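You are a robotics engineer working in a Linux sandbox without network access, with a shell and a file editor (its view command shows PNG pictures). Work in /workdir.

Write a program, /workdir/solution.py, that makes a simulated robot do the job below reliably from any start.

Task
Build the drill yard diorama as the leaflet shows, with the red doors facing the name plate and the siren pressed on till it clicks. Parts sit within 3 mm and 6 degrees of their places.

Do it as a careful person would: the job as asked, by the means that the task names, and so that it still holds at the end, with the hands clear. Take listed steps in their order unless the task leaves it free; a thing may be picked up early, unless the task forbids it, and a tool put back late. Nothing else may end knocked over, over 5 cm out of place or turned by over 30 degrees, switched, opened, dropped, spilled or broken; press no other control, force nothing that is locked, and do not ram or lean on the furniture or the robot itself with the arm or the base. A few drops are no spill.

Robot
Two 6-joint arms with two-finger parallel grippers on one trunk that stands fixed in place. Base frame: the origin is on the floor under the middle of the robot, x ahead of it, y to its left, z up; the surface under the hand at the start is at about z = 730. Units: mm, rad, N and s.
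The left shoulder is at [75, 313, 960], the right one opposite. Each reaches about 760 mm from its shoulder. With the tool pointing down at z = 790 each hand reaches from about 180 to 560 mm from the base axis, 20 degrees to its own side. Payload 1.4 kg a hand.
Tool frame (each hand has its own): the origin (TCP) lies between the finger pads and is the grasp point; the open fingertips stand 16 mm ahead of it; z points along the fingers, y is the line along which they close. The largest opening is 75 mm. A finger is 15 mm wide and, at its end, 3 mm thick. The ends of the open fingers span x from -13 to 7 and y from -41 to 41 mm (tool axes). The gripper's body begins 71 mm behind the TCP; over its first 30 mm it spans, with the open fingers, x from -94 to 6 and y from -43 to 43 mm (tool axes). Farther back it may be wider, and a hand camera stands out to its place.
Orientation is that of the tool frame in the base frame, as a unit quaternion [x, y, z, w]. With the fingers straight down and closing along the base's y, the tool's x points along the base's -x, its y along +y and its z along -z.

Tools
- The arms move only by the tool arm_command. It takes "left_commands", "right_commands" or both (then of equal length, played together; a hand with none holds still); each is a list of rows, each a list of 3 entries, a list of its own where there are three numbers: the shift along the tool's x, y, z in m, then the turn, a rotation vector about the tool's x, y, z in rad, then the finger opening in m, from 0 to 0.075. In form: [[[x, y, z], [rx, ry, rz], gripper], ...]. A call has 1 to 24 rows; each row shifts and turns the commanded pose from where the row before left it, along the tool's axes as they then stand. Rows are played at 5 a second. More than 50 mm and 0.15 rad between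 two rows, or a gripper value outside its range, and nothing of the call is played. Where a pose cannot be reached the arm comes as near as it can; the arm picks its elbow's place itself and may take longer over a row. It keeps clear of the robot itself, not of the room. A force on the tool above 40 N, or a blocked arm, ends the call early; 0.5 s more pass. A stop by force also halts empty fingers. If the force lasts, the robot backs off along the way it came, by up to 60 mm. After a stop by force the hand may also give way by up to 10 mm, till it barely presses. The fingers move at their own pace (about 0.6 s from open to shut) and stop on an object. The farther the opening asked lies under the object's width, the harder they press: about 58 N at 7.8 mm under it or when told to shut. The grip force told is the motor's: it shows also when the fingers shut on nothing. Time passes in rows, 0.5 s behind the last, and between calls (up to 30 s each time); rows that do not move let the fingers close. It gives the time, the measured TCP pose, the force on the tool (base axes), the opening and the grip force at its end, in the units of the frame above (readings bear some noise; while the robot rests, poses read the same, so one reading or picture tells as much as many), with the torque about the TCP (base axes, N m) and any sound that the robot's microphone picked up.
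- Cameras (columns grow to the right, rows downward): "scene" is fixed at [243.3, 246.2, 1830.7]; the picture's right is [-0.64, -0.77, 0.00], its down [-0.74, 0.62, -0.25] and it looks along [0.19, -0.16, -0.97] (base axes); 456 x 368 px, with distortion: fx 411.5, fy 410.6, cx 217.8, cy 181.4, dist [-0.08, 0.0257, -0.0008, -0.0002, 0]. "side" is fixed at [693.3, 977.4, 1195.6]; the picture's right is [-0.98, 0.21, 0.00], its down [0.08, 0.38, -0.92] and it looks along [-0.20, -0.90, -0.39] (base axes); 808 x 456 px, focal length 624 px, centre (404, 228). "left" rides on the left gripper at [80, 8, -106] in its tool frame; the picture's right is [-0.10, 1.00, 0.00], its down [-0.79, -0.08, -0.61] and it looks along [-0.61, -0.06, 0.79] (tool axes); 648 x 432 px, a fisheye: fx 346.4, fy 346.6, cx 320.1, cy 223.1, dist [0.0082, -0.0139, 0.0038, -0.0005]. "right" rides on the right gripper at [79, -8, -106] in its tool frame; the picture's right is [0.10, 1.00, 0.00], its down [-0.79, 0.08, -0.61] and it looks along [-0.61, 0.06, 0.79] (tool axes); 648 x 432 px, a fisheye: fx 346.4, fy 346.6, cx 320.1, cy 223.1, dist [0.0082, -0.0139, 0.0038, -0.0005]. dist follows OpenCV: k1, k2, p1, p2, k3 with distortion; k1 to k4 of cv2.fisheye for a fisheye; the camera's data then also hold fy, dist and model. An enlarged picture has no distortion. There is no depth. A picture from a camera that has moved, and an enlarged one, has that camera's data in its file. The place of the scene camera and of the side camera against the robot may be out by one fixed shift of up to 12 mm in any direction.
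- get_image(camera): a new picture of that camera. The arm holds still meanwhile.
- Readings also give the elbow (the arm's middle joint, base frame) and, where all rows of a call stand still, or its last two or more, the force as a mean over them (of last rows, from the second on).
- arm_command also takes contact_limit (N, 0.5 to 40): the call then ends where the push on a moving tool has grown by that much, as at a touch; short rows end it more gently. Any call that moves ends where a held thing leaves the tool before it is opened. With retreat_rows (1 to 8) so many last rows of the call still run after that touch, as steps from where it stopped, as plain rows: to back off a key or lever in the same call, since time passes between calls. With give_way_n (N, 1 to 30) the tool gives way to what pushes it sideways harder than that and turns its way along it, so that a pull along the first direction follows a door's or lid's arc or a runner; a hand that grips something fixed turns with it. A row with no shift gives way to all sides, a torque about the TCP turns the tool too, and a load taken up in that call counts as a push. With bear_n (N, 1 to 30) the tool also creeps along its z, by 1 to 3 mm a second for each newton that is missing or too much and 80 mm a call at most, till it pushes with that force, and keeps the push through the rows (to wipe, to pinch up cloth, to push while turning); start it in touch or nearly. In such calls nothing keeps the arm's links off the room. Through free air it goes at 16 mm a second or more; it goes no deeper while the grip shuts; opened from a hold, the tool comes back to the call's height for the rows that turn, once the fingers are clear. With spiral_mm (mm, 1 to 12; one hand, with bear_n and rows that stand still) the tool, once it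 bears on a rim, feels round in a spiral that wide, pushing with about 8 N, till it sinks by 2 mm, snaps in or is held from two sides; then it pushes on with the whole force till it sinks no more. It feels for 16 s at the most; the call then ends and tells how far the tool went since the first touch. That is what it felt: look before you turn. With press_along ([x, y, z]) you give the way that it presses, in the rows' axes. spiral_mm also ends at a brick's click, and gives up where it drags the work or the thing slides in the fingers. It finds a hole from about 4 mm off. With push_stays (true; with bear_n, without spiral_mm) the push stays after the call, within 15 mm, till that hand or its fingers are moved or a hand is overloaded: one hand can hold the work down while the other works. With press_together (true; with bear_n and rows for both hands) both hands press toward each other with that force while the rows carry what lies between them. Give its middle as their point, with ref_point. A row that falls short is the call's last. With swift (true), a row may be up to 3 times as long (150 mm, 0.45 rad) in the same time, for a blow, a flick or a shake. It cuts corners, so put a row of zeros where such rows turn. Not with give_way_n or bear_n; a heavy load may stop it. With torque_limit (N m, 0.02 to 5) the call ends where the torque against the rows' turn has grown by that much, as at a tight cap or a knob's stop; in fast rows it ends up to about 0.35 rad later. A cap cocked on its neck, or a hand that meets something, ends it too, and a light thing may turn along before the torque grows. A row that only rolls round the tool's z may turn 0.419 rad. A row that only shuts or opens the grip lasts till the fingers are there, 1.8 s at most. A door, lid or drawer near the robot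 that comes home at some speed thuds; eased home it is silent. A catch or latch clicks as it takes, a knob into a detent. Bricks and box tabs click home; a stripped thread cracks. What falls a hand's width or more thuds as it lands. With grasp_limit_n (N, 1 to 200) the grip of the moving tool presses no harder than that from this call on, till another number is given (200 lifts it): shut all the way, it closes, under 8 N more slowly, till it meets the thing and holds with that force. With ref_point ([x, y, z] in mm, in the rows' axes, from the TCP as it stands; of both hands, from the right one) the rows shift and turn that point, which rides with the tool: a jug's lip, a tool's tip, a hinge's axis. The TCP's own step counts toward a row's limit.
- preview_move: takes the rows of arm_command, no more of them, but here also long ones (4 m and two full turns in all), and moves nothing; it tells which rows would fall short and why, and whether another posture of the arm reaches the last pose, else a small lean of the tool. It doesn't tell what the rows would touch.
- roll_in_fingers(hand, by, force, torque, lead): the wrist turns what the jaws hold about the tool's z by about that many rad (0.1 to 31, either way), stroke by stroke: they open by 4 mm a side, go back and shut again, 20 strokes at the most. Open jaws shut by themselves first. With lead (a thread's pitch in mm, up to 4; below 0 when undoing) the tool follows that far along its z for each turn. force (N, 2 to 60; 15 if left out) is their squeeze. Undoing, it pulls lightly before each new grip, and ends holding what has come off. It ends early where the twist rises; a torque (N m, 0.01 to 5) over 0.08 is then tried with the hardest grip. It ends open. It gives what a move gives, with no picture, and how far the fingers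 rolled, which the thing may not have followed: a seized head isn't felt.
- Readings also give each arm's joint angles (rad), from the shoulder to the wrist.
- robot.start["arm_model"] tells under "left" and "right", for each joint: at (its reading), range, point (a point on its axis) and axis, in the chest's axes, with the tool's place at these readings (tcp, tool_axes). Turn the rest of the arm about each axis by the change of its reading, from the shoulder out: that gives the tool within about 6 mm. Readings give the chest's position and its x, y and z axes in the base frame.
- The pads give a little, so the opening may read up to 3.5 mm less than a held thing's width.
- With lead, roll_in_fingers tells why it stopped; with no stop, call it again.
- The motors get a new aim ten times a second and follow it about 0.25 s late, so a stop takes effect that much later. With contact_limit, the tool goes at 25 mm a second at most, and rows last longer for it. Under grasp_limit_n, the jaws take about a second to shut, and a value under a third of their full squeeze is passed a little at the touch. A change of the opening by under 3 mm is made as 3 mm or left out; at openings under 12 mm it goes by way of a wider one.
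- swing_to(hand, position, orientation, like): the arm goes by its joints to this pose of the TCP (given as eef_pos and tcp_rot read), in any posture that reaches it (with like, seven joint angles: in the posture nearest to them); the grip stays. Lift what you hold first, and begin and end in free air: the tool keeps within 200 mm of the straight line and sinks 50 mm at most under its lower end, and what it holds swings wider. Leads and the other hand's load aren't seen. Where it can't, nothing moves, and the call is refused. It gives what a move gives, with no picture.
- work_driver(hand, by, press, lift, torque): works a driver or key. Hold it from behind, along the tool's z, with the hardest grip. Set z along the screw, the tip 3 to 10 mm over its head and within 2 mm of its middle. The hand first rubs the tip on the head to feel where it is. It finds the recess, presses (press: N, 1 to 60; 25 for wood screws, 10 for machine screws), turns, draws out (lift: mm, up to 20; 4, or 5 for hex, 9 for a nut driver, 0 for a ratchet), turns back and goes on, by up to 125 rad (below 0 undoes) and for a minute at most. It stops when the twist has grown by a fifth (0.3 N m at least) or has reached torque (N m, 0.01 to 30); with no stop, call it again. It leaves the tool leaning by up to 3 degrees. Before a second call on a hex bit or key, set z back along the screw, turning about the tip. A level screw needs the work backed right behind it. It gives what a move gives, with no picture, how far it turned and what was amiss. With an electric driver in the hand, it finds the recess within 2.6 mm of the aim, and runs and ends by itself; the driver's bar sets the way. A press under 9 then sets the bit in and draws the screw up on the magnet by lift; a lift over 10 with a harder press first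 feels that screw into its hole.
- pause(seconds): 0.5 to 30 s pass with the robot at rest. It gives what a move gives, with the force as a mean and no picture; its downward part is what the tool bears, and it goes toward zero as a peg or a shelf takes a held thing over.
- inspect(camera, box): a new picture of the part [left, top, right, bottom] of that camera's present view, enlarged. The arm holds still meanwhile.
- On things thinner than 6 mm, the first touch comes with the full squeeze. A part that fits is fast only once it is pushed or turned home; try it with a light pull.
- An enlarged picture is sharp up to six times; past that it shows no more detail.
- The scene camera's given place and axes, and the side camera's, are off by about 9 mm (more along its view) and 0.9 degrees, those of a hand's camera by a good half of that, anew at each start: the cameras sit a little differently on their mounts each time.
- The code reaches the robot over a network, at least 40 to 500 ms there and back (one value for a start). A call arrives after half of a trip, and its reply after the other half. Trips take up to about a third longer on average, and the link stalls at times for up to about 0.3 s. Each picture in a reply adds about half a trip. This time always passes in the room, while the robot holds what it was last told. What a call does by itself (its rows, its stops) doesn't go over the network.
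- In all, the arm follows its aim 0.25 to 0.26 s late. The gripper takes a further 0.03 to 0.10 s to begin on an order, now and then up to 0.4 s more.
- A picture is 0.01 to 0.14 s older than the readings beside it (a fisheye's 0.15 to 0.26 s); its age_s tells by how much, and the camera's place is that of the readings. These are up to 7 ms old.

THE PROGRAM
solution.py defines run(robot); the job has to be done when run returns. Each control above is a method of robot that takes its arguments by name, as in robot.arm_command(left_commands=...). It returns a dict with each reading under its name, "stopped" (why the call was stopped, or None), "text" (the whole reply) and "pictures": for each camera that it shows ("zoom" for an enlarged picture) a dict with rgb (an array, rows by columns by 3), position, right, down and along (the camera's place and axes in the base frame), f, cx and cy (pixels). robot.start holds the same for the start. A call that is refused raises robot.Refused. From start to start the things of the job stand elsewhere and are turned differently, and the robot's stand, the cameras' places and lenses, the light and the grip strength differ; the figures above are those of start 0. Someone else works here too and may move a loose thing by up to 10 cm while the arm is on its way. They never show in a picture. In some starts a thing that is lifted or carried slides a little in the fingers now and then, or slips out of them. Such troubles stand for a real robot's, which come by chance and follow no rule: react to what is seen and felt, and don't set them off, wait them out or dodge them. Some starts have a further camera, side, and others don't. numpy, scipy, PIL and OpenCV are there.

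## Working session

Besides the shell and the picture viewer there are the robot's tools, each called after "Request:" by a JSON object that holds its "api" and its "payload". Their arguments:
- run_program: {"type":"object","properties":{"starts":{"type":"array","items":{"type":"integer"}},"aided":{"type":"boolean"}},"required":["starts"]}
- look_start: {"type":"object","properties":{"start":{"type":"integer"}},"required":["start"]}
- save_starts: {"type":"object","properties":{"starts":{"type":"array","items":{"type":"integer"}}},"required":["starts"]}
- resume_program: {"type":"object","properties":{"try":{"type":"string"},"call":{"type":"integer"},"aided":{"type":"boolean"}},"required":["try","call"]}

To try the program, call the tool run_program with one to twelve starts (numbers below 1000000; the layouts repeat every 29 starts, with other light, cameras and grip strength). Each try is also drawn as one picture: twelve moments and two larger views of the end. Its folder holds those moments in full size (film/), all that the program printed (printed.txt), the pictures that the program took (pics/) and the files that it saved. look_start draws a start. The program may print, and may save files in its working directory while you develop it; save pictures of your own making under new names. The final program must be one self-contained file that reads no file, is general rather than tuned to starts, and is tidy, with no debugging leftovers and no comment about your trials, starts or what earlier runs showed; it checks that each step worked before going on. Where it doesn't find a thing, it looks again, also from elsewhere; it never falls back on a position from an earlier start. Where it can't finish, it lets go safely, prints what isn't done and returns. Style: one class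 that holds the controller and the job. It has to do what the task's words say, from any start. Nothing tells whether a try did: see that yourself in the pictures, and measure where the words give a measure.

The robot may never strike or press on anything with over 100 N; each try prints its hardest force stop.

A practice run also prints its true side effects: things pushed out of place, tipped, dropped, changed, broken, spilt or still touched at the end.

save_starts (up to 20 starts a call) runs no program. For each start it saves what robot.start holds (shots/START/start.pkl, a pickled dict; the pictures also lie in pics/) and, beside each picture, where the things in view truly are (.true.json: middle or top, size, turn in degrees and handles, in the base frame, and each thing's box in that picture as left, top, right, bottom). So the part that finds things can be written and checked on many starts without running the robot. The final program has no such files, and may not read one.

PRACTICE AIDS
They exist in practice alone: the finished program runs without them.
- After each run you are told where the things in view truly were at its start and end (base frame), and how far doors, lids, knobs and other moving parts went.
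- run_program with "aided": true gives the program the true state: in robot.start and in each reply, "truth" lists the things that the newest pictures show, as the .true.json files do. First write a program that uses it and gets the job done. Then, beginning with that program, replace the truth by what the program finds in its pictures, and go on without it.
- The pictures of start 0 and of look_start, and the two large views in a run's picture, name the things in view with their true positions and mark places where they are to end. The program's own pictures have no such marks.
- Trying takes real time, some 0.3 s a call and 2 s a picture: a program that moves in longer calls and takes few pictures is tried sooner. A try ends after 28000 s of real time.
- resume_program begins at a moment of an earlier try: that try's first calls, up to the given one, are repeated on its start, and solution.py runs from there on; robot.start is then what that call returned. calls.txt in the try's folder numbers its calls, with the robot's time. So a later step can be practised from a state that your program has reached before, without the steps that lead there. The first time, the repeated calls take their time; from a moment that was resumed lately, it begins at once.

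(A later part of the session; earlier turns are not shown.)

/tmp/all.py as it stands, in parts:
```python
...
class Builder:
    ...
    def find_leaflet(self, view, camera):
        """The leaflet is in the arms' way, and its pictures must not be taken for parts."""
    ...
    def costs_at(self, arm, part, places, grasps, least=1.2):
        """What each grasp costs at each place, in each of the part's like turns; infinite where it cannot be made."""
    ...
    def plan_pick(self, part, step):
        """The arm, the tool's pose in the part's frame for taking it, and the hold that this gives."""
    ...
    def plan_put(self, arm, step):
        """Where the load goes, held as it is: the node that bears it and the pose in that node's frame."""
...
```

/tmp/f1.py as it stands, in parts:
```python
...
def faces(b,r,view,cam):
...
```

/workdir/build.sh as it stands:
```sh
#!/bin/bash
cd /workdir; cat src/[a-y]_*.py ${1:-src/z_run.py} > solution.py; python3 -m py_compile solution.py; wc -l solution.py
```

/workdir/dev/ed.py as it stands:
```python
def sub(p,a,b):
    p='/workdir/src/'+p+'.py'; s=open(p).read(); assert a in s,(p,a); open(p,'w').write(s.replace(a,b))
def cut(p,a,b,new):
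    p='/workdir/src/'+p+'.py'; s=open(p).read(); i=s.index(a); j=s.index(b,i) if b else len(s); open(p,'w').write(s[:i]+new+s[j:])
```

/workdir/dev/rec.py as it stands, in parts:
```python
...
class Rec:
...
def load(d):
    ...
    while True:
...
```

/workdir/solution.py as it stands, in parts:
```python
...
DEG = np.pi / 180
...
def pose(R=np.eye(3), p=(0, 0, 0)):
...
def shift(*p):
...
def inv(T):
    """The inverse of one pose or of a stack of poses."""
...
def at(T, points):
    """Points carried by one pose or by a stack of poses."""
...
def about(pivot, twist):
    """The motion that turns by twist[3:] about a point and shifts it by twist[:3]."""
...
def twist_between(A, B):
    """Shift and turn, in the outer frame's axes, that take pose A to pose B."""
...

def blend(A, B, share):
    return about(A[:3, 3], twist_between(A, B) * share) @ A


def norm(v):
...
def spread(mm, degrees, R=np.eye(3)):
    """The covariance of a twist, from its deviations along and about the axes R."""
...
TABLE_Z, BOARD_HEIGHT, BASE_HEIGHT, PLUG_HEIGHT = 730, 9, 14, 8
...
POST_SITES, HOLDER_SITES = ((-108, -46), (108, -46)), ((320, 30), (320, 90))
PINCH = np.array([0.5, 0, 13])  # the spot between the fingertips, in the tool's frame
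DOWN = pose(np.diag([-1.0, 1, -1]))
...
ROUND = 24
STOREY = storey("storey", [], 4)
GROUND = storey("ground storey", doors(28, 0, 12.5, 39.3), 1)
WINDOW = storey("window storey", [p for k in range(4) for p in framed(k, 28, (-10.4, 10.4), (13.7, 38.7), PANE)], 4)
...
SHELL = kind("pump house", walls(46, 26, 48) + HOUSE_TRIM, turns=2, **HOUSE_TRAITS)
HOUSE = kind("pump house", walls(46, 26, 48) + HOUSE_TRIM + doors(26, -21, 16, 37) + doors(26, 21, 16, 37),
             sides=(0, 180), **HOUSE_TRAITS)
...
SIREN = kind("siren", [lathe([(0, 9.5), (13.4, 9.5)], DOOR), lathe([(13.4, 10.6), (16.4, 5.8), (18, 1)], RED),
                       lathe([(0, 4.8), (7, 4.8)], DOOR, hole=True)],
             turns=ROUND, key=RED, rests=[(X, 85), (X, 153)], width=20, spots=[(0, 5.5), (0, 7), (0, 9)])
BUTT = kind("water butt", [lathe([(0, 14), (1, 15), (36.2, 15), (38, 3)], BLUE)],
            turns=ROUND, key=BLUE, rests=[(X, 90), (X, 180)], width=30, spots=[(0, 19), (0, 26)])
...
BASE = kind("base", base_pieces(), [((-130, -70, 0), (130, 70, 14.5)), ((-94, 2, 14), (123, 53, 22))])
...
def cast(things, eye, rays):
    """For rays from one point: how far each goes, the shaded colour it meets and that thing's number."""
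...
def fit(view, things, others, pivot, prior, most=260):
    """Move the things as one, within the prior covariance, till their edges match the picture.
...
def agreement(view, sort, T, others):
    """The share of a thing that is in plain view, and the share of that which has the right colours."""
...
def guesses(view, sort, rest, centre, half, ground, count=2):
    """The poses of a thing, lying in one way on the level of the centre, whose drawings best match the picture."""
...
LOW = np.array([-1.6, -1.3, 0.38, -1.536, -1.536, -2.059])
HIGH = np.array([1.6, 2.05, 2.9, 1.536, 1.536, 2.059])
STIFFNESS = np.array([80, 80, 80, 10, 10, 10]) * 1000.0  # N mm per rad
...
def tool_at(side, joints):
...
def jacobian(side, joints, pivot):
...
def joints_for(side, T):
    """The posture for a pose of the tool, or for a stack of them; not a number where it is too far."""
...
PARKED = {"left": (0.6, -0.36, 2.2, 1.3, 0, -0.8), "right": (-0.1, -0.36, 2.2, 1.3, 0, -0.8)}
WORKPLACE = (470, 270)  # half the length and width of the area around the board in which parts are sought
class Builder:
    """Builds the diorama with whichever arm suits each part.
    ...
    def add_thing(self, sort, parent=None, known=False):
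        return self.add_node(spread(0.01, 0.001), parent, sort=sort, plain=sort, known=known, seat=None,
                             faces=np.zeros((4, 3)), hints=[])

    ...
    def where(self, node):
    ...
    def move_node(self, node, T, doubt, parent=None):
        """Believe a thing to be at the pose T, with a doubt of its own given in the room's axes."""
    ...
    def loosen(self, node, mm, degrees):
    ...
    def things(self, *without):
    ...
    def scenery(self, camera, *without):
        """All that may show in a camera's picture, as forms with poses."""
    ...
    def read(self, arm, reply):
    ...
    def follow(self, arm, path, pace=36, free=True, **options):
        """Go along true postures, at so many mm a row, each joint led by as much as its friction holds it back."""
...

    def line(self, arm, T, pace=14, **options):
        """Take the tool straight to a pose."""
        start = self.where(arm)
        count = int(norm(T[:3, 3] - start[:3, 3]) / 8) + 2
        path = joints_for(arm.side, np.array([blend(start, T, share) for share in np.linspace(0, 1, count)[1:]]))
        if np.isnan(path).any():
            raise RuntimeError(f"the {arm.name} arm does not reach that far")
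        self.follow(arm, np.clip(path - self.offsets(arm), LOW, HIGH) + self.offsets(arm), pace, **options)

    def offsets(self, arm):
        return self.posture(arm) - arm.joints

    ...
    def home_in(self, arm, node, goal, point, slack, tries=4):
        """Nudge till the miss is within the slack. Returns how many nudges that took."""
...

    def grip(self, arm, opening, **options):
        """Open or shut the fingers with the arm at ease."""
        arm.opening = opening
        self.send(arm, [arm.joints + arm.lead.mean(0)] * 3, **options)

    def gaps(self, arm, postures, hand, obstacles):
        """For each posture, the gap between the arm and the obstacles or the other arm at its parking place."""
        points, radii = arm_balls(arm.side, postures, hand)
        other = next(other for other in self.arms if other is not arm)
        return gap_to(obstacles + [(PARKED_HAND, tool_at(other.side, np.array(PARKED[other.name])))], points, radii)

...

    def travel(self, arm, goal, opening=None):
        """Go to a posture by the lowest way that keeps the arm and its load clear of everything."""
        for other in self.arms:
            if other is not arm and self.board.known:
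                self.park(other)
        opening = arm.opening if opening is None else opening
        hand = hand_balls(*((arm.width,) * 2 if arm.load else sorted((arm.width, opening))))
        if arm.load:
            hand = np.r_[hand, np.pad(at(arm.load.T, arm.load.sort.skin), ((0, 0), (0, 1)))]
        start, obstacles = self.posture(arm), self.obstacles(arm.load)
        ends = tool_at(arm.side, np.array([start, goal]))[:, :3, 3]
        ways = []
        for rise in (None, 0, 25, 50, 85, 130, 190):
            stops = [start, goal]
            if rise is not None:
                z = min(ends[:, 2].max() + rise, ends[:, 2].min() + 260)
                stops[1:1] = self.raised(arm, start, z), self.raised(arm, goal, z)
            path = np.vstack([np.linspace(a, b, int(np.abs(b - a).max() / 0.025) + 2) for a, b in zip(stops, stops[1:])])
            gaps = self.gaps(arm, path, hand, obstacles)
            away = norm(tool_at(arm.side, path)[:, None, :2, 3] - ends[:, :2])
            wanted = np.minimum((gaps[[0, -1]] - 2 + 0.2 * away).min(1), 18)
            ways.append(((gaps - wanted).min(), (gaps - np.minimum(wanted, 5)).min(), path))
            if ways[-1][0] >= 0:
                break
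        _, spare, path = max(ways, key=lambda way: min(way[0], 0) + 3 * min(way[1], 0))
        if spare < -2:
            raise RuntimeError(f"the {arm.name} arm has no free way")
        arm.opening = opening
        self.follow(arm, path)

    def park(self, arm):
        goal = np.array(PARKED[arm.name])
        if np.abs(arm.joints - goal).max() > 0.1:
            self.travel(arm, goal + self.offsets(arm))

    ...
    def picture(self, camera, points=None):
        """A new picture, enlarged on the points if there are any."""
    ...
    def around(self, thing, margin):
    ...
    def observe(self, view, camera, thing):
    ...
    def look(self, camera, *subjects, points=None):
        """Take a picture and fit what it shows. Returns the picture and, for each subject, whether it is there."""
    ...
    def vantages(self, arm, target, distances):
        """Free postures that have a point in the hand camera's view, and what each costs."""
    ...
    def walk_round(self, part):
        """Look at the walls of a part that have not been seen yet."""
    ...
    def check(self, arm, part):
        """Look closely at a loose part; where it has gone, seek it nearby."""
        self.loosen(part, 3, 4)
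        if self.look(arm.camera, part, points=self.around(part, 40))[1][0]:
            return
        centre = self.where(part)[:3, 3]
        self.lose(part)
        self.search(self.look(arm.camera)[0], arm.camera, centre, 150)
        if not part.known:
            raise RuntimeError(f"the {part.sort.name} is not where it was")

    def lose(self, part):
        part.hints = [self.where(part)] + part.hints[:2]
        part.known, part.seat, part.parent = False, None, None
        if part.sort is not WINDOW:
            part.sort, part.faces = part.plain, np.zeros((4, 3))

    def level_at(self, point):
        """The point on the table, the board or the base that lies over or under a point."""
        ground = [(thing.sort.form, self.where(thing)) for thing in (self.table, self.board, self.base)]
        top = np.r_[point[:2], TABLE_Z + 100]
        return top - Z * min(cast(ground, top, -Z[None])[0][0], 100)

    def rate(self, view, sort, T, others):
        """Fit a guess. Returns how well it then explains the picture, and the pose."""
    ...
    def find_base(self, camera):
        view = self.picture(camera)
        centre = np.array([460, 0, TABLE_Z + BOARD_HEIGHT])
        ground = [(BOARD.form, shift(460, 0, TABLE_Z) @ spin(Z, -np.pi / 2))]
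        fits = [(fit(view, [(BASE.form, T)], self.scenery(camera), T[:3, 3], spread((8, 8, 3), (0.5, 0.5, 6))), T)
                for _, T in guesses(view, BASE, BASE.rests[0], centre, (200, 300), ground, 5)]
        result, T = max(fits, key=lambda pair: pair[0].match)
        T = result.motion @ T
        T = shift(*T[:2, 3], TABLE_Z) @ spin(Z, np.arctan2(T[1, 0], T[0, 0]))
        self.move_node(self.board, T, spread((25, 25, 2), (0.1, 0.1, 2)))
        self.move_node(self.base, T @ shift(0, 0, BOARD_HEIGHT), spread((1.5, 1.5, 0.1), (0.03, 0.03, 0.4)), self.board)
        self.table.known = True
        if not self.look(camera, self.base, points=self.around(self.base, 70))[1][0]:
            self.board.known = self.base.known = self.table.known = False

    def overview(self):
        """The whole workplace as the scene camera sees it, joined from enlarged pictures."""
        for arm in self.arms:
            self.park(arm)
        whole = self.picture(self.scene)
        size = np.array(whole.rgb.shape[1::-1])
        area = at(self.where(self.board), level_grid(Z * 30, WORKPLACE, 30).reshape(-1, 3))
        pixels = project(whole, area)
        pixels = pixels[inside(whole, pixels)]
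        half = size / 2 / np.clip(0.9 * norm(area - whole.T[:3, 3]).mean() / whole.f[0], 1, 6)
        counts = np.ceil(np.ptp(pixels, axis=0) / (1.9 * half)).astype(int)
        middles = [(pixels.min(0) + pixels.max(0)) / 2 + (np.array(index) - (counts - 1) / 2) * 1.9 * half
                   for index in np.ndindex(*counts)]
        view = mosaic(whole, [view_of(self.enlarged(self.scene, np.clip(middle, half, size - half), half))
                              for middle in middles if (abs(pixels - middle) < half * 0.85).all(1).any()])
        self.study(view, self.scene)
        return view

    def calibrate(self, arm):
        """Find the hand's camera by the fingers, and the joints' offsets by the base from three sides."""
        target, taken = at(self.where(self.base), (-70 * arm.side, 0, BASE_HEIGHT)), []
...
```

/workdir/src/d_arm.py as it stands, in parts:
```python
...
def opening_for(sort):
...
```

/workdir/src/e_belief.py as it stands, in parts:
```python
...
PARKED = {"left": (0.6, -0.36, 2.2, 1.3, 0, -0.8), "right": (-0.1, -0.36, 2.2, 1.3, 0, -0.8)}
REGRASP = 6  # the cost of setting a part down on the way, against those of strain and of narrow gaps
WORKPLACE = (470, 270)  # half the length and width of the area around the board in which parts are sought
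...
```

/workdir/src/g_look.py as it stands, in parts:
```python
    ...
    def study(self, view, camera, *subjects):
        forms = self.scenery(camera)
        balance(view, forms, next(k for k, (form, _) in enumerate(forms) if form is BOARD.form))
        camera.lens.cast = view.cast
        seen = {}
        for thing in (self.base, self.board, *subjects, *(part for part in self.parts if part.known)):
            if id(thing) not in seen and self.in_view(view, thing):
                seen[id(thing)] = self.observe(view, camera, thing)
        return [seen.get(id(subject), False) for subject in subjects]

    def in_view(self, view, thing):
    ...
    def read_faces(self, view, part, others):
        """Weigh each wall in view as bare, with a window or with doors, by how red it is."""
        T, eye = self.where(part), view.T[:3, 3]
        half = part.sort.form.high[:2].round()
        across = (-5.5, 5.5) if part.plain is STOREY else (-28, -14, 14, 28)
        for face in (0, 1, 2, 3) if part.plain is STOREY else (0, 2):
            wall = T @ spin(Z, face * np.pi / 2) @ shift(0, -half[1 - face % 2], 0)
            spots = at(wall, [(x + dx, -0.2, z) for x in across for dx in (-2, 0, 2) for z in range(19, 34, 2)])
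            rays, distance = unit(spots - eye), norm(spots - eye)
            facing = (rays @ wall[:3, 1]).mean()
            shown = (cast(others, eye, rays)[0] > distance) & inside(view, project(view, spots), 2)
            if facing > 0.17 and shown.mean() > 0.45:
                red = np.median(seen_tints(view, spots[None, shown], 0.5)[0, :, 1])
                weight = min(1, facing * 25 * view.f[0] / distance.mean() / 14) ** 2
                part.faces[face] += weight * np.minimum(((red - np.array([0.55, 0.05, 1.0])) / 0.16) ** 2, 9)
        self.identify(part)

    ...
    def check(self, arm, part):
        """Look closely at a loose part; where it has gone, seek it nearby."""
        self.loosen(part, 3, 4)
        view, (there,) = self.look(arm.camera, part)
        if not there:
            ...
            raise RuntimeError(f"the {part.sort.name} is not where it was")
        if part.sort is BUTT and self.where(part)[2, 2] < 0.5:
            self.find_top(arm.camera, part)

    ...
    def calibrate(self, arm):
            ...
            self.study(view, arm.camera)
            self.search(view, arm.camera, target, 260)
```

```bash
cd /workdir; python3 - <<'E'
exec(open('/workdir/dev/ed.py').read())
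p='a_geom'
sub(p,'''def blend(''','''def close(A, B, mm, degrees):
    twist = twist_between(A, B)
    return norm(twist[:3]) < mm and norm(twist[3:]) < degrees * DEG


def blend(''')
p='g_look'
sub(p,'''part.faces[face] += weight * np.minimum(((red - np.array([0.55, 0.05, 1.0])) / 0.16) ** 2, 9)''',
 '''part.faces[face] += weight * ((np.clip(red, 0.1, 0.9) - np.array([0.51, 0.1, 0.9])) / 0.13).clip(-3, 3) ** 2''')
cut(p,"        if part.sort is BUTT and self.where","    def lose",'''        if part.sort is BUTT or part.sort is SIREN:
            self.reconsider(arm.camera, part)

    def reconsider(self, camera, part):
        """A small round part looks much the same however it lies, so try all its ways in an enlarged picture."""
        view, sort, T = self.picture(camera, self.around(part, 18)), part.sort, self.where(part)
        ways = [way for rest in sort.rests
                for _, way in guesses(view, sort, rest, self.level_at(at(T, sort.middle)), 8, self.ground())]
        ways += [way @ about(sort.middle, np.r_[0, 0, 0, np.pi * X]) for way in (T, *ways) if abs(way[2, 2]) < 0.5]
        others = self.scenery(camera, part)
        score, way = max((self.rate(view, sort, way, others) for way in ways), key=lambda pair: pair[0])
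        if score > 1.05 * self.rate(view, sort, T, others)[0] and way[:3, 2] @ T[:3, 2] < 0.9:
            self.move_node(part, way, spread(2, 3), self.board)
        self.observe(view, camera, part)

''')
sub(p,'''    def level_at(self, point):''','''    def ground(self):
        return [(thing.sort.form, self.where(thing)) for thing in (self.table, self.board, self.base)]

    def level_at(self, point):''')
sub(p,'''        ground = [(thing.sort.form, self.where(thing)) for thing in (self.table, self.board, self.base)]
        top =''','''        top =''')
sub(p,"cast(ground, top,","cast(self.ground(), top,")
sub(p,'''        ground = [(thing.sort.form, self.where(thing)) for thing in (self.table, self.board, self.base)]
        for ways''','''        ground = self.ground()
        for ways''')
sub(p,'''        return [seen.get(id(subject), False) for subject in subjects]
''','''        for part in self.parts:
            if camera.parent and seen.get(id(part)) is False and not part.parent.side and self.gone(view, camera, part):
                self.lose(part)
        return [seen.get(id(subject), False) for subject in subjects]

    def gone(self, view, camera, part):
        """Whether a part's place is in plain view and shows something else."""
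        T = self.where(part)
        shown, colours = agreement(view, part.sort, T, self.scenery(camera, part))
        return shown > 0.7 and colours < 0.25 and norm(T[:3, 3] - view.T[:3, 3]) < 10 * part.sort.width + 100
''')
sub(p,"seen[id(thing)] = self.observe(view, camera, thing)","seen[id(thing)] = bool(self.observe(view, camera, thing))")
sub(p,'''        self.loosen(part, 3, 4)
        view, (there,) = self.look(arm.camera, part)
        if not there:
            centre = self.where(part)[:3, 3]
            self.lose(part)
''','''        self.loosen(part, 3, 4)
        centre = self.where(part)[:3, 3]
        view, (there,) = self.look(arm.camera, part)
        if not there:
            self.lose(part)
''')
sub(p,'''        part.hints = [self.where(part)] + part.hints[:2]
        part.known, part.parent = False, None
''','''        part.T = self.where(part)
        part.known, part.parent, part.hints = False, None, [part.T]
''')
sub(p,'''        fits = [(fit(view, [(BASE.form, T)], self.scenery(camera), T[:3, 3], spread((8, 8, 3), (0.5, 0.5, 6))), T)
''','''        prior = spread(10, (3, 3, 6)) if camera.parent else spread((8, 8, 3), (0.5, 0.5, 6))
        fits = [(fit(view, [(BASE.form, T)], self.scenery(camera), T[:3, 3], prior), T)
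''')
sub(p,'''        if not self.look(camera, self.base, points=self.around(self.base, 70))[1][0]:
''','''        if not self.look(camera, self.base, points=None if camera.parent else self.around(self.base, 70))[1][0]:
''')
cut(p,"            self.search(view, arm.camera, target, 260)",None,'''            self.search(view, arm.camera, target, 260)

    def survey(self):
        """Find the base, with a hand's camera if the arms hide it from above, and then all else."""
        for arm in self.arms:
            self.park(arm)
        self.find_base(self.scene)
        for arm in self.arms:
            if not self.base.known:
                self.travel(arm, joints_for(arm.side, shift(340, 50 + 90 * arm.side, 950) @ DOWN))
                self.find_base(arm.camera)
                self.park(arm)
        if not self.base.known:
            raise RuntimeError("the base is not to be seen")
        for post, site in zip(self.parts[-2:], HOLDER_SITES):
            post.hints = [self.where(self.board) @ shift(*site, BOARD_HEIGHT)]
        self.overview()
        for arm in self.arms:
            self.calibrate(arm)

    def seek(self, part):
        """Look for a missing part where it was last, then from above, then all over the workplace."""
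        spots = [T[:3, 3] for T in part.hints] + [None]
        spots += list(at(self.where(self.board), [(x, y, 20) for x in (330, -330, 120, -120) for y in (-110, 110)]))
        for spot in spots:
            if part.known:
                return
            if spot is None:
                self.overview()
                continue
            spot, options = self.level_at(spot), []
            for arm in self.arms:
                postures, costs = self.vantages(arm, spot, (170, 230))
                steep = (tool_at(arm.side, postures) @ arm.camera.T)[:, 2, 2]
                options += [(cost, arm, posture) for cost, posture in zip(costs + 2 * steep, postures)]
            if options:
                _, arm, posture = min(options, key=lambda option: option[0])
                self.travel(arm, posture, 75)
                self.search(self.look(arm.camera)[0], arm.camera, spot, 220)

''')
sub(p,'''        self.study(view, self.scene)
        return view
''','''        self.study(view, self.scene)
        if not self.leaflet.known:
            self.find_leaflet(view, self.scene)
        self.search(view, self.scene, self.where(self.board)[:3, 3], abs(self.where(self.board)[:2, :2]) @ WORKPLACE)
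''')
sub(p,'''"""The whole workplace as the scene camera sees it, joined from enlarged pictures."""''','''"""Search the whole workplace as the scene camera sees it, joined from enlarged pictures."""''')
p='f_motion'
cut(p,"    def line(","    def offsets",'''    def line(self, arm, *goals, pace=14, **options):
        """Take the tool straight to a pose, or from pose to pose."""
        poses = [self.where(arm)]
        for T in goals:
            count = int(norm(T[:3, 3] - poses[-1][:3, 3]) / 8) + 2
            poses += [blend(poses[-1], T, share) for share in np.linspace(0, 1, count)[1:]]
        path = joints_for(arm.side, np.array(poses[1:]))
        if np.isnan(path).any():
            raise RuntimeError(f"the {arm.name} arm does not reach that far")
        self.follow(arm, np.clip(path - self.offsets(arm), LOW, HIGH) + self.offsets(arm), pace, **options)

''')
cut(p,"    def grip(","    def gaps",'''    def grip(self, arm, opening, **options):
        arm.opening = opening
        self.send(arm, [arm.command] * 2, **options)

    def ease(self, arm):
        """Stop pushing on whatever the tool touches."""
        self.send(arm, [arm.joints + arm.lead.mean(0)] * 2)

''')
sub(p,'''        for other in self.arms:
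            if other is not arm and self.board.known:
                self.park(other)
''','''        if np.isnan(goal).any():
            raise RuntimeError(f"the {arm.name} arm does not reach that far")
        for other in self.arms:
            if other is not arm and not parking:
                self.park(other)
''')
sub(p,"def travel(self, arm, goal, opening=None):","def travel(self, arm, goal, opening=None, parking=False):")
sub(p,"self.travel(arm, goal + self.offsets(arm))","self.travel(arm, goal + self.offsets(arm), parking=True)")
open('/workdir/src/i_hands.py','w').write('''    # ------------------------------------------------------------ handling

    def backed(self, part, tool):
        """The tool's pose, in a part's frame, drawn back till the fingertips are clear of the part."""
        return tool @ shift(0, 0, -min(34 - at(inv(tool), part.sort.corners)[:, 2].min(), 65))

    def pick(self, part, step):
        sort = part.sort
        for _ in range(3):
            arm, take, hold = self.plan_pick(part, step)
            planned = self.where(part)
            self.travel(arm, joints_for(arm.side, planned @ self.backed(part, take)), opening_for(sort))
            self.check(arm, part)
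            if part.sort is not sort:
                raise RuntimeError(f"that is no {sort.name}")
            if close(planned, self.where(part), 8, 8) and np.isfinite(
                    self.costs_at(arm, part, self.where(part)[None], take[None], 0.5)[0, 0, 0]):
                break
        else:
            raise RuntimeError(f"the {sort.name} is hard to get at")
        self.line(arm, self.where(part) @ self.backed(part, take), shift(0, 0, 3) @ self.where(part) @ take)
        self.loosen(part, 1, 1.5)
        if not self.look(arm.camera, part)[1][0]:
            raise RuntimeError(f"the {sort.name} is not between the fingers")
        self.home_in(arm, arm, self.where(part) @ take, PINCH, (1.3, 1, 2, 2))
        self.grip(arm, 0, grasp_limit_n=CARRYING_GRIP)
        if not -4.5 < arm.width - sort.width < 7:
            raise RuntimeError(f"the fingers have not met the {sort.name}")
        doubt = spread(1.5, 2) if np.allclose(take, hold) else spread(5, 7)
        self.move_node(part, self.where(arm) @ inv(hold), doubt, arm)
        arm.load = part
        self.line(arm, shift(0, 0, 24) @ self.where(arm))
        self.see_load(arm)

    def see_load(self, arm, *beside, slide=1.0):
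        """Find how the load lies in the fingers now; it may have slid or swung."""
        part = arm.load
        self.loosen(part, slide * np.array([2.5, 0.6, 2.5]), slide * np.array([2, 5, 2]))
        view, there = self.look(arm.camera, *beside, part)
        if not there[-1]:
            ways = [self.where(arm) @ about(PINCH, np.r_[0, 0, 0, Y * swing * DEG]) @ part.T for swing in range(-90, 91, 12)]
            ways += [shift(0, 0, -drop) @ self.where(part) for drop in (6, 12, 18)]
            others = self.scenery(arm.camera, part)
            score, T = max((self.rate(view, part.sort, way, others) for way in ways), key=lambda pair: pair[0])
            if score < 0.16:
                raise RuntimeError(f"the {part.sort.name} is not to be seen in the fingers")
            self.move_node(part, T, spread(2, 3), arm)
            self.observe(view, arm.camera, part)
        if not all(thing.known for thing in beside):
            raise RuntimeError(f"the place for the {part.sort.name} has gone")

    def put(self, arm, step):
        """Set the load into its seat or, if it is not held rightly for that, down on the board."""
        part = arm.load

        def goal(height):
            return shift(0, 0, height) @ self.where(bearer) @ site

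        for _ in range(3):
            bearer, site = self.plan_put(arm, step)
            depth, planned = 0 if bearer is self.board else step.depth, part.T
            self.travel(arm, joints_for(arm.side, goal(depth + 14) @ inv(part.T)))
            self.see_load(arm, bearer)
            if close(planned, part.T, 4, 6):
                break
        slack = np.array([0.6, 1.3, 1.2, 1 if len(part.sort.turns) < ROUND else 6]) * (1 if depth else 2)
        for _ in range(4):
            self.line(arm, goal(depth + 4) @ inv(part.T))
            for _ in range(4):
                self.see_load(arm, bearer, slide=0.4)
                if not self.home_in(arm, part, goal(depth + 2.5), np.zeros(3), slack):
                    break
            down, _ = self.nudge(arm, part, goal(-2), np.zeros(3), slack)
            self.follow(arm, self.posture(arm) + down, pace=4, free=False)
            self.see_load(arm, bearer)
            if step.sort is SIREN and depth and norm(self.where(part)[:2, 3] - goal(0)[:2, 3]) < 2:
                self.press(arm)
                self.see_load(arm, bearer)
            if close(self.where(part), goal(0), 2.5 if depth else 6, 4):
                return self.release(arm, bearer)
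        raise RuntimeError(f"the {part.sort.name} does not go into its place")

    def press(self, arm):
        """Push the load straight down, harder and harder, till it clicks."""
        part = arm.load
        self.grip(arm, 0, grasp_limit_n=PRESSING_GRIP)
        for force in range(4, 40, 3):
            torques = -force * jacobian(arm.side, self.posture(arm), self.where(part)[:3, 3])[2]
            part.clicked = "click" in self.send(arm, [arm.joints + arm.lead.mean(0) + torques / STIFFNESS] * 2)
            if part.clicked:
                break
        self.ease(arm)

    def release(self, arm, bearer):
        part = arm.load
        self.ease(arm)
        T, tool = self.where(part), inv(part.T)
        self.grip(arm, opening_for(part.sort))
        self.move_node(part, T, spread(1.5, 2), bearer)
        arm.load = None
        self.line(arm, self.where(part) @ self.backed(part, tool))
        self.check(arm, part)

    def withdraw(self, arm):
        """After a setback: write off a load that has gone, and get the hand into free air."""
        if arm.load and arm.width < 3:
            self.lose(arm.load)
            arm.load = None
        if not arm.load and arm.opening < 30:
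            self.grip(arm, min(75, max(arm.width + 20, 35)))
        T = self.where(arm)
        if np.abs(arm.joints - PARKED[arm.name]).max() > 0.1:
            self.line(arm, shift(0, 0, 20) @ T if arm.load else shift(0, 0, 8) @ T @ shift(0, 0, -45))

''')
open('/workdir/src/j_job.py','w').write('''    # ------------------------------------------------------------ the steps

    def candidates(self, step):
        """The parts not yet built in that may be the one for a step, likeliest first."""
        plain = {id(HOUSE): SHELL, id(GROUND): STOREY, id(WINDOW): STOREY}.get(id(step.sort), step.sort)
        parts = [part for part in self.parts
                 if (part.sort is step.sort or part.sort is plain) and not any(part is s.part for s in self.steps)]
        seat = self.seat(step)[:3, 3]
        return sorted(parts, key=lambda part: (
            not part.known, part.sort is not step.sort,
            -part.faces[:, 1].sum() * (step.sort is GROUND), norm(self.where(part)[:3, 3] - seat)))

    def seated(self, part, step):
        """Tick a step off if the part sits in its place."""
        for way in self.seat(step) @ part.sort.turns:
            spun = len(part.sort.turns) == ROUND
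            T = self.where(part)
            if close(T, way, 2.4, 9 if spun else 4) and T[2, 2] > np.cos(4 * DEG) and (step.sort is not SIREN or part.clicked):
                self.move_node(part, way, spread((0.4, 0.4, 0.2), (0.2, 0.2, 0.8)), self.bearer(step))
                step.part = part
        return step.part is part

    def advance(self, step):
        """Do the next thing that a step needs."""
        arm = next((arm for arm in self.arms if arm.load), None)
        if arm:
            return self.put(arm, step)
        parts = self.candidates(step)
        if not parts:
            for part in self.parts:
                if part.plain is STOREY and not any(part is s.part for s in self.steps):
                    part.sort, part.faces = STOREY, np.zeros((4, 3))
            raise RuntimeError(f"none of the storeys looks like a {step.sort.name}")
        part = parts[0]
        lost = next((other for other in self.parts if not other.known and not other.sought), None)
        if part.known and part.sort is step.sort and self.seated(part, step):
            return
        if lost or not part.known:
            (lost or part).sought = True
            self.seek(lost or part)
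        elif part.sort is not step.sort:
            self.walk_round(part)
        else:
            self.pick(part, step)

    def review(self):
        """Look the whole diorama over from the front."""
        arm = self.arms[0]
        postures, costs = self.vantages(arm, at(self.where(self.base), (0, -40, 70)), (170, 230))
        facing = (tool_at(arm.side, postures) @ arm.camera.T)[:, :3, 2] @ self.where(self.base)[:3, 1]
        self.travel(arm, postures[(costs - 2 * facing).argmin()])
        self.look(arm.camera)
        self.park(arm)

    def build(self):
        setbacks, reviewed = 0, False
        self.survey()
        for _ in range(120):
            step = next((step for step in self.steps if not step.part), None)
            if setbacks > 20 or reviewed and not step:
                break
            try:
                reviewed = False
                if step:
                    self.advance(step)
                else:
                    self.review()
                    reviewed = True
            except (RuntimeError, self.robot.Refused) as trouble:
                print(f"Trying again: {trouble}")
                setbacks += 1
                for arm in self.arms:
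                    self.withdraw(arm)
''')
p='e_belief'
sub(p,"REGRASP =","CARRYING_GRIP, PRESSING_GRIP = 25, 58  # N\nREGRASP =")
sub(p,"faces=np.zeros((4, 3)), hints=[])","faces=np.zeros((4, 3)), hints=[], sought=False, clicked=False)")
sub('g_look',"part.known, part.parent, part.hints = False, None, [part.T]","part.known, part.parent, part.hints, part.sought = False, None, [part.T], False")
E
cat > dev/trace.py <<'E'
"""Development tracer: exec'd in the solution's namespace."""
import time as _t, traceback as _tb, pickle as _pk
_NAMES={'tower ground storey':'ground storey','tower window storey':'window storey','tower roof deck':'roof deck','model pump house':'pump house','pump house roof':'roof','model water butt':'water butt','model lantern post':'lantern post','model siren':'siren','diorama base':'base'}
def traced(robot,out='trace.txt'):
    np.set_printoptions(precision=1,suppress=True,linewidth=200)
    F=open(out,'w'); D=[0]
    def say(*a): print('%3d %5.0f'%(robot.n,robot.time),' '*D[0],*a,file=F,flush=True)
    def nm(a):
        if isinstance(a,Bag): return a.name if hasattr(a,'name') else a.sort.name if getattr(a,'sort',None) else ''
        return ''
    class Traced(Builder):
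        pass
    def wrap(name,after=None):
        f=getattr(Builder,name)
        def g(s,*a,**k):
            say(name,*[nm(x) for x in a]); D[0]+=1
            try: r=f(s,*a,**k)
            except Exception as e:
                if D[0]==1: say('!!',repr(e))
                raise
            finally: D[0]-=1
            if after: after(s,r,*a)
            return r
        setattr(Traced,name,g)
    for n in 'survey seek walk_round pick put press release withdraw review overview lose reconsider'.split(): wrap(n)
    def tilt(T): return np.arccos(np.clip(-T[2,2],-1,1))/DEG
    wrap('plan_pick',lambda s,r,part,step: say('  ->',r[0].name,'at',s.where(part)[:3,3],'pinch',at(r[1],PINCH),'tilt %.0f'%tilt(s.where(part)@r[1]),'askew'*(not np.allclose(r[1],r[2]))))
    wrap('plan_put',lambda s,r,arm,step: say('  ->',r[0].sort.name,(s.where(r[0])@r[1])[:3,3],'tilt %.0f'%tilt(s.where(r[0])@r[1]@inv(arm.load.T))))
    fits=[]; fit0=globals().get('_fit0') or fit; globals()['_fit0']=fit0
    def fit1(*a,**k):
        r=fit0(*a,**k); fits.append(r); return r
    globals()['fit']=fit1
    line=[]
    def take_in(s,view,camera,node,*a):
        g=Builder.take_in(s,view,camera,node,*a); r=fits[-1]; del fits[:]
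        if r.edges>=12 and (node.parent is camera.parent or not g or norm(r.twist[:3])>1.5 or node is s.base or any(node is x for x in s._subj)):
            line.append('%s%s %.2f/%.0f %.1fmm %.1fd'%('' if g else 'NO ',nm(node)[:6],r.match,r.edges,norm(r.twist[:3]),norm(r.twist[3:])/DEG))
        return g
    Traced.take_in=take_in; Traced._subj=()
    def study(s,view,camera,*subj):
        s._subj=subj; del line[:]; r=Builder.study(s,view,camera,*subj); say('see',camera.name,'; '.join(line))
        _pk.dump((robot.n,view.T,view.f,view.c,[(t.sort.name,s.where(t)) for t in s.things()],camera.parent and (s.where(camera.parent),camera.parent.width)),S); S.flush()
        return r
    Traced.study=study; S=open(out+'.pk','wb')
    def nudge(s,arm,node,goal,point,slack):
        r=Builder.nudge(s,arm,node,goal,point,slack); t=twist_between(s.where(node)@shift(point),goal@shift(point))
        say('  miss',t[:3],t[3:]/DEG,'%.1f'%r[1],'step',(r[0]*1000).round().astype(int),'F',arm.force); return r
    Traced.nudge=nudge
    def grip(s,arm,o,**k): Builder.grip(s,arm,o,**k); say('grip',o,'->',arm.width)
    Traced.grip=grip
    def send(s,arm,c,**k):
        t=Builder.send(s,arm,c,**k); snd=[l for l in t.split('\n') if 'sound' in l.lower() or 'hear' in l.lower()]
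        if snd or norm(arm.force)>7: say('  F',arm.force,s.where(arm)[:3,3],*snd)
        return t
    Traced.send=send
    def search(s,*a):
        was=[p.known for p in s.parts]; Builder.search(s,*a)
        new=[(p.sort.name,at(s.where(p),p.sort.middle).round().astype(int).tolist(),round(float(s.where(p)[2,2]),2)) for p,w in zip(s.parts,was) if p.known and not w]
        if new: say('found',*new)
    Traced.search=search
    def seated(s,part,step):
        t=min((twist_between(w,s.where(part)) for w in s.seat(step)@part.sort.turns),key=lambda t:norm(t[3:]))
        r=Builder.seated(s,part,step)
        if norm(t[:3])<30: say('SEATED' if r else 'NOT seated',part.sort.name,t[:3],t[3:]/DEG)
        return r
    Traced.seated=seated
    return Traced,say
E
cat > dev/tail_dev.py <<'E'


def run(robot):
    import sys, time, traceback; sys.path.insert(0,'/workdir/dev')
    import rec
    exec(open('/workdir/dev/trace.py').read(),globals())
    t0=time.time(); r=rec.Rec(robot); B,say=traced(r); b=B(r)
    try: b.build()
    except Exception: say(traceback.format_exc()); print(traceback.format_exc()[-300:])
    print('done',sum(bool(s.part) for s in b.steps),'real %d sim %d'%(time.time()-t0,r.time))
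E
./build.sh dev/tail_dev.py; python3 -m pyflakes solution.py 2>&1 | head; python3 - <<'E'
import sys; sys.path.insert(0,'/workdir/dev')
import rec,numpy as np,glob
np.set_printoptions(precision=1,suppress=True)
L=rec.load('/workdir/runs/010_start1'); print(L[2][2]['text'][:900])
for d in sorted(glob.glob('/workdir/runs/010*')):
    F=np.array([r[h+'_wrist_force'] for n,k,r in rec.load(d)[1:] if n=='arm_command' for h in ('left','right') if h+'_commands' in k]); print(np.linalg.norm(F,axis=1).max().round(1),end=' ')
E
```

```text
1602 solution.py
python3.13: No module named pyflakes
time: 5.5
left_eef_pos: [163.9, 409.0, 960.6]
left_tcp_rot: [0.099, 0.995, -0.001, 0.002]
left_wrist_force: [1.1, 1.0, 0.0]
left_ft_torque: [0.02, 0.03, 0.0]
left_grip_width: 74.9
left_grip_force: 0.1
left_joint angles: [-0.602, -0.365, 0.0, 2.199, 1.307, 1.567, -0.801]
left_elbow: [-1.0, 258.0, 1206.9]
right_eef_pos: [211.4, -286.1, 960.0]
right_tcp_rot: [0.438, 0.899, -0.004, 0.007]
right_wrist_force: [0.9, 0.7, -0.1]
right_ft_torque: [-0.01, 0.03, 0.03]
right_grip_width: 74.9
right_grip_force: 0.0
right_joint angles: [-0.105, -0.367, 0.0, 2.201, 1.3, 1.583, 0.801]
right_elbow: [-13.9, -292.1, 1206.0]
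right joints allow a turn about the tool's z of: [1.222, -3.316]
chest position: [-0.2, -0.1, 959.8]
chest axes: [[1.0, 0.0, 0.0], [0.0, 1.0, 0.0], [0.0, 0.0, 1.0]]
2.7 3.3 2.8 2.5 3.2 2.3 3.2 3.8 3.7 2.6 2.3 3.4 
```

Request:
{"api": "run_program", "payload": {"starts": [2,7], "aided": true}}

```text
start 2: the program ran to its end; ended at 4831 s after 3332 calls; force stops 0; side effects: siren on the floor; picture: runs/011_start2/film.png
truly, at the start (base frame, mm): tower ground storey middle [308.0, 311.0, 768.0], turned 69.0 degrees; tower window storey middle [590.0, 145.0, 765.0], turned -38.0 degrees; tower window storey middle [480.0, 456.0, 768.0], turned -14.0 degrees; tower roof deck middle [371.0, 424.0, 754.0], turned -84.0 degrees; model pump house middle [537.0, -135.0, 767.0], turned -95.0 degrees; pump house roof middle [417.0, -112.0, 752.0], turned -90.0 degrees; model water butt middle [290.0, -238.0, 758.0], turned 36.0 degrees; model lantern post middle [442.0, -217.0, 787.0], turned -90.0 degrees; model lantern post middle [502.0, -217.0, 787.0], turned -90.0 degrees; model siren middle [286.0, -8.0, 748.0], turned -131.0 degrees; diorama base middle [412.0, 103.0, 750.0], turned -90.0 degrees; diorama project board middle [412.0, 103.0, 739.0], turned -90.0 degrees
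truly, at the end (base frame, mm): tower ground storey middle [436.0, 175.0, 782.0], turned -90.0 degrees; tower window storey middle [437.0, 175.0, 832.0], turned -90.0 degrees; tower window storey middle [437.0, 175.0, 882.0], turned -90.0 degrees; tower roof deck middle [437.0, 175.0, 918.0], turned -180.0 degrees; model pump house middle [438.0, 76.0, 781.0], turned -90.0 degrees; pump house roof middle [438.0, 75.0, 814.0], turned -90.0 degrees; model water butt middle [446.0, 0.0, 772.0], turned 176.0 degrees; model lantern post middle [442.0, -217.0, 787.0], turned -90.0 degrees; model lantern post middle [502.0, -217.0, 787.0], turned -90.0 degrees; model siren middle [-861.0, 522.0, 10.0], turned 34.0 degrees; diorama base middle [412.0, 103.0, 750.0], turned -90.0 degrees; diorama project board middle [412.0, 103.0, 739.0], turned -90.0 degrees; diorama leaflet middle [746.0, 32.0, 863.0], turned -95.0 degrees
Trying again: the water butt does not go into its place
Trying again: the water butt does not go into its place
Trying again: the water butt does not go into its place
Trying again: the right arm was stopped: stopped in row 4 (right hand): the held thing left the tool; the commanded pose is now the measured one
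Trying again: the pump house is not to be seen in the fingers
Trying again: the siren is not between the fingers
Trying again: the left arm was stopped: stopped in row 10 (left hand): the held thing left the tool; the commanded pose is now the measured one
done 7 real 13549 sim 4830

start 7: the program ran to its end; ended at 1475 s after 1076 calls; force stops 0; side effects: water butt is still touched; picture: runs/011_start7/film.png
truly, at the start (base frame, mm): tower ground storey middle [387.0, 217.0, 768.0], turned 147.0 degrees; tower window storey middle [501.0, 391.0, 768.0], turned 156.0 degrees; tower window storey middle [601.0, 401.0, 768.0], turned 40.0 degrees; tower roof deck middle [409.0, 331.0, 754.0], turned 75.0 degrees; model pump house middle [659.0, -2.0, 767.0], turned -168.0 degrees; pump house roof middle [370.0, -27.0, 752.0], turned 173.0 degrees; model water butt middle [456.0, -316.0, 758.0], turned -107.0 degrees; model lantern post middle [542.0, -267.0, 787.0], turned -90.0 degrees; model lantern post middle [602.0, -267.0, 787.0], turned -90.0 degrees; model siren middle [403.0, -142.0, 748.0], turned -13.0 degrees; diorama base middle [512.0, 53.0, 750.0], turned -90.0 degrees; diorama project board middle [512.0, 53.0, 739.0], turned -90.0 degrees
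truly, at the end (base frame, mm): tower ground storey middle [387.0, 217.0, 768.0], turned 147.0 degrees; tower window storey middle [501.0, 391.0, 768.0], turned 156.0 degrees; tower window storey middle [601.0, 401.0, 768.0], turned 40.0 degrees; tower roof deck middle [409.0, 331.0, 754.0], turned 75.0 degrees; model pump house middle [659.0, -2.0, 767.0], turned -168.0 degrees; pump house roof middle [370.0, -27.0, 752.0], turned 173.0 degrees; model water butt middle [546.0, -52.0, 797.0], turned -45.0 degrees; model lantern post middle [542.0, -267.0, 787.0], turned -90.0 degrees; model lantern post middle [602.0, -267.0, 787.0], turned -90.0 degrees; model siren middle [403.0, -142.0, 748.0], turned -13.0 degrees; diorama base middle [511.0, 53.0, 750.0], turned -90.0 degrees; diorama project board middle [512.0, 53.0, 739.0], turned -90.0 degrees; diorama leaflet middle [844.0, 135.0, 863.0], turned -84.0 degrees
Trying again: the water butt is not where it was
Trying again: the water butt is not where it was
Trying again: the water butt is not where it was
Trying again: the water butt is not where it was
Trying again: the water butt is not where it was
Trying again: the water butt is not where it was
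Trying again: the water butt does not go into its place
Trying again: the water butt does not go into its place
Trying again: the water butt does not go into its place
Trying again: the water butt does not go into its place
Trying again: the water butt is not to be seen in the fingers
Trying again: the water butt does not go into its place
Trying again: the water butt is not to be seen in the fingers
Trying again: the water butt does not go into its place
Trying again: the water butt is not to be seen in the fingers
Trying again: the water butt does not go into its place
Trying again: the water butt is not to be seen in the fingers
Trying again: the water butt is not to be seen in the fingers
Trying again: the water butt is not to be seen in the fingers
Trying again: the water butt is not to be seen in the fingers
Trying again: the water butt is not to be seen in the fingers
done 0 real 5499 sim 1474
```

```bash
cd /workdir; du -sh runs/011*; df -h /workdir | tail -1; sed -n 1,75p runs/011_start2/trace.txt | cut -c1-210
```

```text
1.3G	runs/011_start2
294M	runs/011_start7
/dev/vda        252G  3.7G   78G   5% /
  0     0  survey
  4     6   see scene base 0.48/211 1.7mm 0.5d; board 0.50/210 2.1mm 0.3d
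  4     6   overview
 13     6    see scene base 0.48/209 0.3mm 0.0d; board 0.54/209 0.6mm 0.0d
 13     6    found ('water butt', [288, -231, 758], 1.0) ('pump house', [534, -125, 767], 1.0) ('roof', [412, -104, 749], 1.0) ('storey', [583, 155, 761], 0.99) ('storey', [299, 318, 768], 1.0) ('storey', [469,
 15    15   see left base 0.54/213 20.7mm 4.7d; NO pump h 0.59/38 0.8mm 0.5d; roof 0.72/61 4.2mm 2.5d; storey 0.59/208 4.5mm 0.2d; NO roof d 0.59/32 1.9mm 0.1d
 18    21   see left base 0.45/216 4.7mm 1.7d; board 0.56/225 1.5mm 0.2d; pump h 0.45/171 1.7mm 1.1d; NO storey 0.40/18 1.6mm 0.1d
 20    25   see left base 0.54/197 1.4mm 0.2d
 23    33   see right base 0.47/187 8.9mm 3.7d; lanter 0.71/41 5.9mm 0.5d; lanter 0.67/29 1.8mm 0.2d
 25    38   see right base 0.44/204 6.5mm 0.6d
 27    43   see right base 0.52/199 3.0mm 0.6d; NO pump h 0.38/22 0.5mm 0.1d
 27    43  pick water butt water butt
 27    43   plan_pick water butt water butt
 27    43     -> right at [ 292.6 -234.4  735.3] pinch [ 0.  0. 19.] tilt 2 
 29    49   see right base 0.49/193 8.1mm 0.9d; water  0.44/242 1.9mm 1.8d
 29    49   reconsider right water butt
 32    52   see right base 0.51/199 2.8mm 0.3d; water  0.51/244 0.4mm 0.3d
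 32    52     miss [ 2.8  1.3 -1.8] [ 0.1 -0.5  0.2] 3.0 step [  3   5   0 -16   0   0] F [-0.2  0.6  1.3]
 33    53     miss [ 0.  -0.2  0.6] [ 0.   0.1 -0. ] 0.6 step [0 0 0 0 0 0] F [ 0.3  0.2 -0.1]
 34    55   grip 0 -> 28.9
 36    57   see right base 0.51/195 2.6mm 0.4d; water  0.51/245 0.6mm 0.9d
 36    57  put right water butt
 36    57   plan_put right water butt
 36    57     -> base [444.9   0.4 748.3] tilt 0
 38    60   see right base 0.45/185 3.1mm 0.2d; water  0.44/246 0.2mm 0.5d
 40    62   see right base 0.44/185 1.1mm 0.2d; water  0.41/246 0.2mm 0.4d
 40    62     miss [-2.5 -0.2 -3.9] [-0.2  0.6  0.6] 5.1 step [0 9 0 0 6 9] F [-0.5 -1.1  0.3]
 41    64     miss [-2.5 -0.3 -1.6] [-0.2  0.2  0.1] 4.4 step [ 0  0  0  0  5 49] F [-0.9 -0.5  0.5]
 42    65     miss [-0.3  0.5 -2.4] [-0.4  0.  -2.7] 2.2 step [  0   6   0   0   3 -26] F [ 0.   0.3 -0.4]
 43    67     miss [ 1.3 -0.   0.8] [-0.2 -0.5 -1.3] 2.3 step [  0   0   0   0  -3 -23] F [-1.9 -2.   0. ]
 45    68   see right base 0.45/188 0.8mm 0.1d; water  0.42/246 1.2mm 1.7d
 45    68     miss [ 0.9 -0.9  0.6] [-1.8 -0.4  0.2] 2.7 step [ 0  0  0  0 -7 -5] F [-0.4  0.7  0.5]
 46    70     miss [-1.3 -0.   0.8] [-1.5 -0.3  0.2] 2.6 step [ 0  0  0  0  3 24] F [ 0.5  0.  -0.8]
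 47    71     miss [ 0.1 -0.3  0.6] [-1.7 -0.4 -0.9] 1.7 step [0 0 0 0 0 0] F [-0.6 -0.2 -0.3]
 48    71   see right base 0.45/188 1.0mm 0.2d; water  0.40/246 0.6mm 1.1d
 48    71     miss [0.9 0.6 0.6] [-0.5 -0.1 -0.8] 1.9 step [  0   0   0   0   0 -23] F [-0.6 -0.2 -0.3]
 49    73     miss [-0.6  0.3  1.9] [-0.3 -0.2  0.8] 1.9 step [0 0 0 0 3 7] F [ 2.1  0.8 -0.4]
 50    74     miss [0.1 0.2 1.8] [-0.4 -0.3  0.5] 1.5 step [ 0  0  0  0  0 -4] F [ 0.1  0.6 -0.2]
 51    76     miss [-0.4  0.3  1.9] [-0.3 -0.2  1. ] 1.8 step [0 0 0 0 3 4] F [ 1.1 -0.3 -0.3]
 53    77   see right base 0.45/188 0.7mm 0.1d; water  0.39/246 0.1mm 0.2d
 53    77     miss [1.3 0.5 1.8] [-0.4 -0.1  0.8] 2.8 step [  0   0   0   0   0 -30] F [0.7 0.9 1. ]
 54    79     miss [-0.6  0.6  2.8] [-0.2 -0.1  2.3] 2.6 step [ 0 -6  0  0  3 29] F [0.4 0.2 0.7]
 55    80     miss [1.2 0.4 1.6] [-0.4 -0.4  0.7] 2.5 step [  0   0   0   0   0 -26] F [ 0.2 -0.2 -0.5]
 56    82     miss [0.6 0.5 2.2] [-0.3 -0.4  2.1] 2.2 step [ 0 -5  0  0  0  5] F [-0.1 -0.8 -0.3]
 57    83     miss [  0.6   0.  -11.2] [-0.4 -0.3  1.7] 8.6 step [  0  24   0 -20   0   0] F [ 1.2  0.5 -0.5]
 59    84   see right base 0.45/188 0.5mm 0.1d; water  0.42/246 0.6mm 1.0d; NO pump h 0.46/143 0.1mm 0.0d
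 61    86   see right base 0.46/189 1.2mm 0.2d; water  0.41/246 0.1mm 0.3d; NO pump h 0.49/156 0.2mm 0.0d
 61    86     miss [4.3 1.9 3.3] [ 0.6 -0.8  0. ] 8.3 step [  0  -8   0   0  -3 -66] F [ 0.4 -0.2 -0.9]
 62    88     miss [-0.5 -0.2 -1.4] [ 0.5 -0.3  3.7] 1.6 step [ 0  0  0  0  0 13] F [ 2.4  0.8 -1. ]
 63    90     miss [ 0.4 -0.2 -0.9] [ 0.5 -0.4  3.1] 1.2 step [ 0  0  0  0  0 -4] F [ 0.8  0.1 -0.3]
 64    91     miss [ 0.5 -0.1 -0.9] [ 0.5 -0.4  3.3] 1.3 step [ 0  0  0  0  0 -7] F [-0.4  0.1 -0.3]
 66    92   see right base 0.44/185 0.7mm 0.1d; water  0.41/246 0.3mm 0.5d; NO pump h 0.46/187 0.1mm 0.0d
 66    92     miss [ 1.5  0.4 -1.2] [-0.  -0.6  3.7] 2.8 step [  0   0   0   0   0 -32] F [ 0.2  1.3 -0.6]
 67    94     miss [1.8 1.5 2.2] [ 0.4 -1.   5.5] 4.5 step [  0  -5   0 -14   0  56] F [ 1.9  0.9 -1.1]
 68    96     miss [ 2.6  1.4 -0.1] [-0.  -0.6  2.1] 4.9 step [  0   0   0   0   0 -63] F [ 0.   0.7 -0.9]
 69    97     miss [ 0.3 -0.4  0.4] [ 0.1 -0.6  5.9] 1.4 step [0 0 0 0 0 0] F [ 0.6  0.1 -0.5]
 70    97   see right base 0.45/189 1.3mm 0.1d; water  0.41/246 0.2mm 0.3d; NO pump h 0.43/175 0.1mm 0.0d
 70    97     miss [1.5 0.6 0.5] [ 0.1 -0.4  6. ] 2.9 step [  0   0   0   0   0 -33] F [ 0.6  0.1 -0.5]
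 71    99     miss [-1.5 -0.4  0.3] [ 0.  -0.4  8. ] 3.0 step [ 0  0  0  0  0 36] F [ 1.1  0.8 -0.6]
 72   100     miss [-1.1 -0.3  0.3] [-0.1 -0.2  6.2] 2.1 step [ 0  0  0  0  0 25] F [-0.1  1.2  0.1]
 73   102     miss [ 0.  -0.   0.6] [-0.  -0.2  5. ] 1.0 step [0 0 0 0 0 0] F [ 1.  -0.1  0.1]
 74   102   see right base 0.45/187 0.9mm 0.2d; water  0.39/246 0.2mm 0.3d; NO pump h 0.41/185 0.1mm 0.0d
 74   102     miss [ 1.3 -0.1  0.4] [-0.3 -0.3  5.2] 2.3 step [  0   0   0   0  -3 -21] F [ 1.  -0.1  0.1]
 75   104     miss [-1.   0.5  1.7] [-0.  -0.2  6.4] 2.5 step [ 0  0  0  0  4 14] F [ 1.1  0.3 -0.8]
 76   105     miss [0.6 0.5 1.6] [-0.2 -0.5  5.6] 2.0 step [  0   0   0   0   0 -14] F [ 0.3 -0.5  0.2]
 77   106     miss [-0.4  0.4  1.5] [-0.1 -0.4  6.7] 1.9 step [  0   0   0 -12   0  72] F [-0.9 -0.3 -0.4]
 78   108     miss [  0.1  -0.2 -10.8] [-0.5  0.1  2.4] 8.4 step [  0  23   0 -17   0   0] F [-0.8 -0.7  0. ]
 80   109   see right base 0.46/188 0.8mm 0.1d; water  0.41/245 0.5mm 0.8d; NO pump h 0.47/143 0.1mm 0.0d
 82   111   see right base 0.44/189 2.3mm 0.3d; water  0.41/246 0.2mm 0.4d
 82   111     miss [2.3 0.6 0. ] [-0.2  0.   0.3] 4.0 step [  0   0   0   0  -3 -50] F [ 0.6  0.4 -0.5]
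 83   113     miss [-1.7  0.1  0.6] [-0.   0.2  2.8] 2.9 step [ 0  0  0  0  4 30] F [ 1.8  0.6 -0.9]
 84   114     miss [0.3 0.1 0.3] [-0.2  0.   1. ] 0.7 step [ 0  0  0  0  0 -7] F [ 0.7  0.3 -0.6]
 85   114   see right base 0.45/188 1.2mm 0.2d; water  0.40/246 0.2mm 0.2d
 85   114     miss [ 1.4 -0.3 -1.2] [-0.4  0.1  1. ] 2.7 step [  0   0   0   0  -5 -22] F [ 0.7  0.3 -0.6]
 86   116     miss [0.3 0.8 2. ] [-0.   0.   2.4] 2.1 step [ 0 -4  0  0  0  7] F [ 1.9  1.1 -0.5]
```

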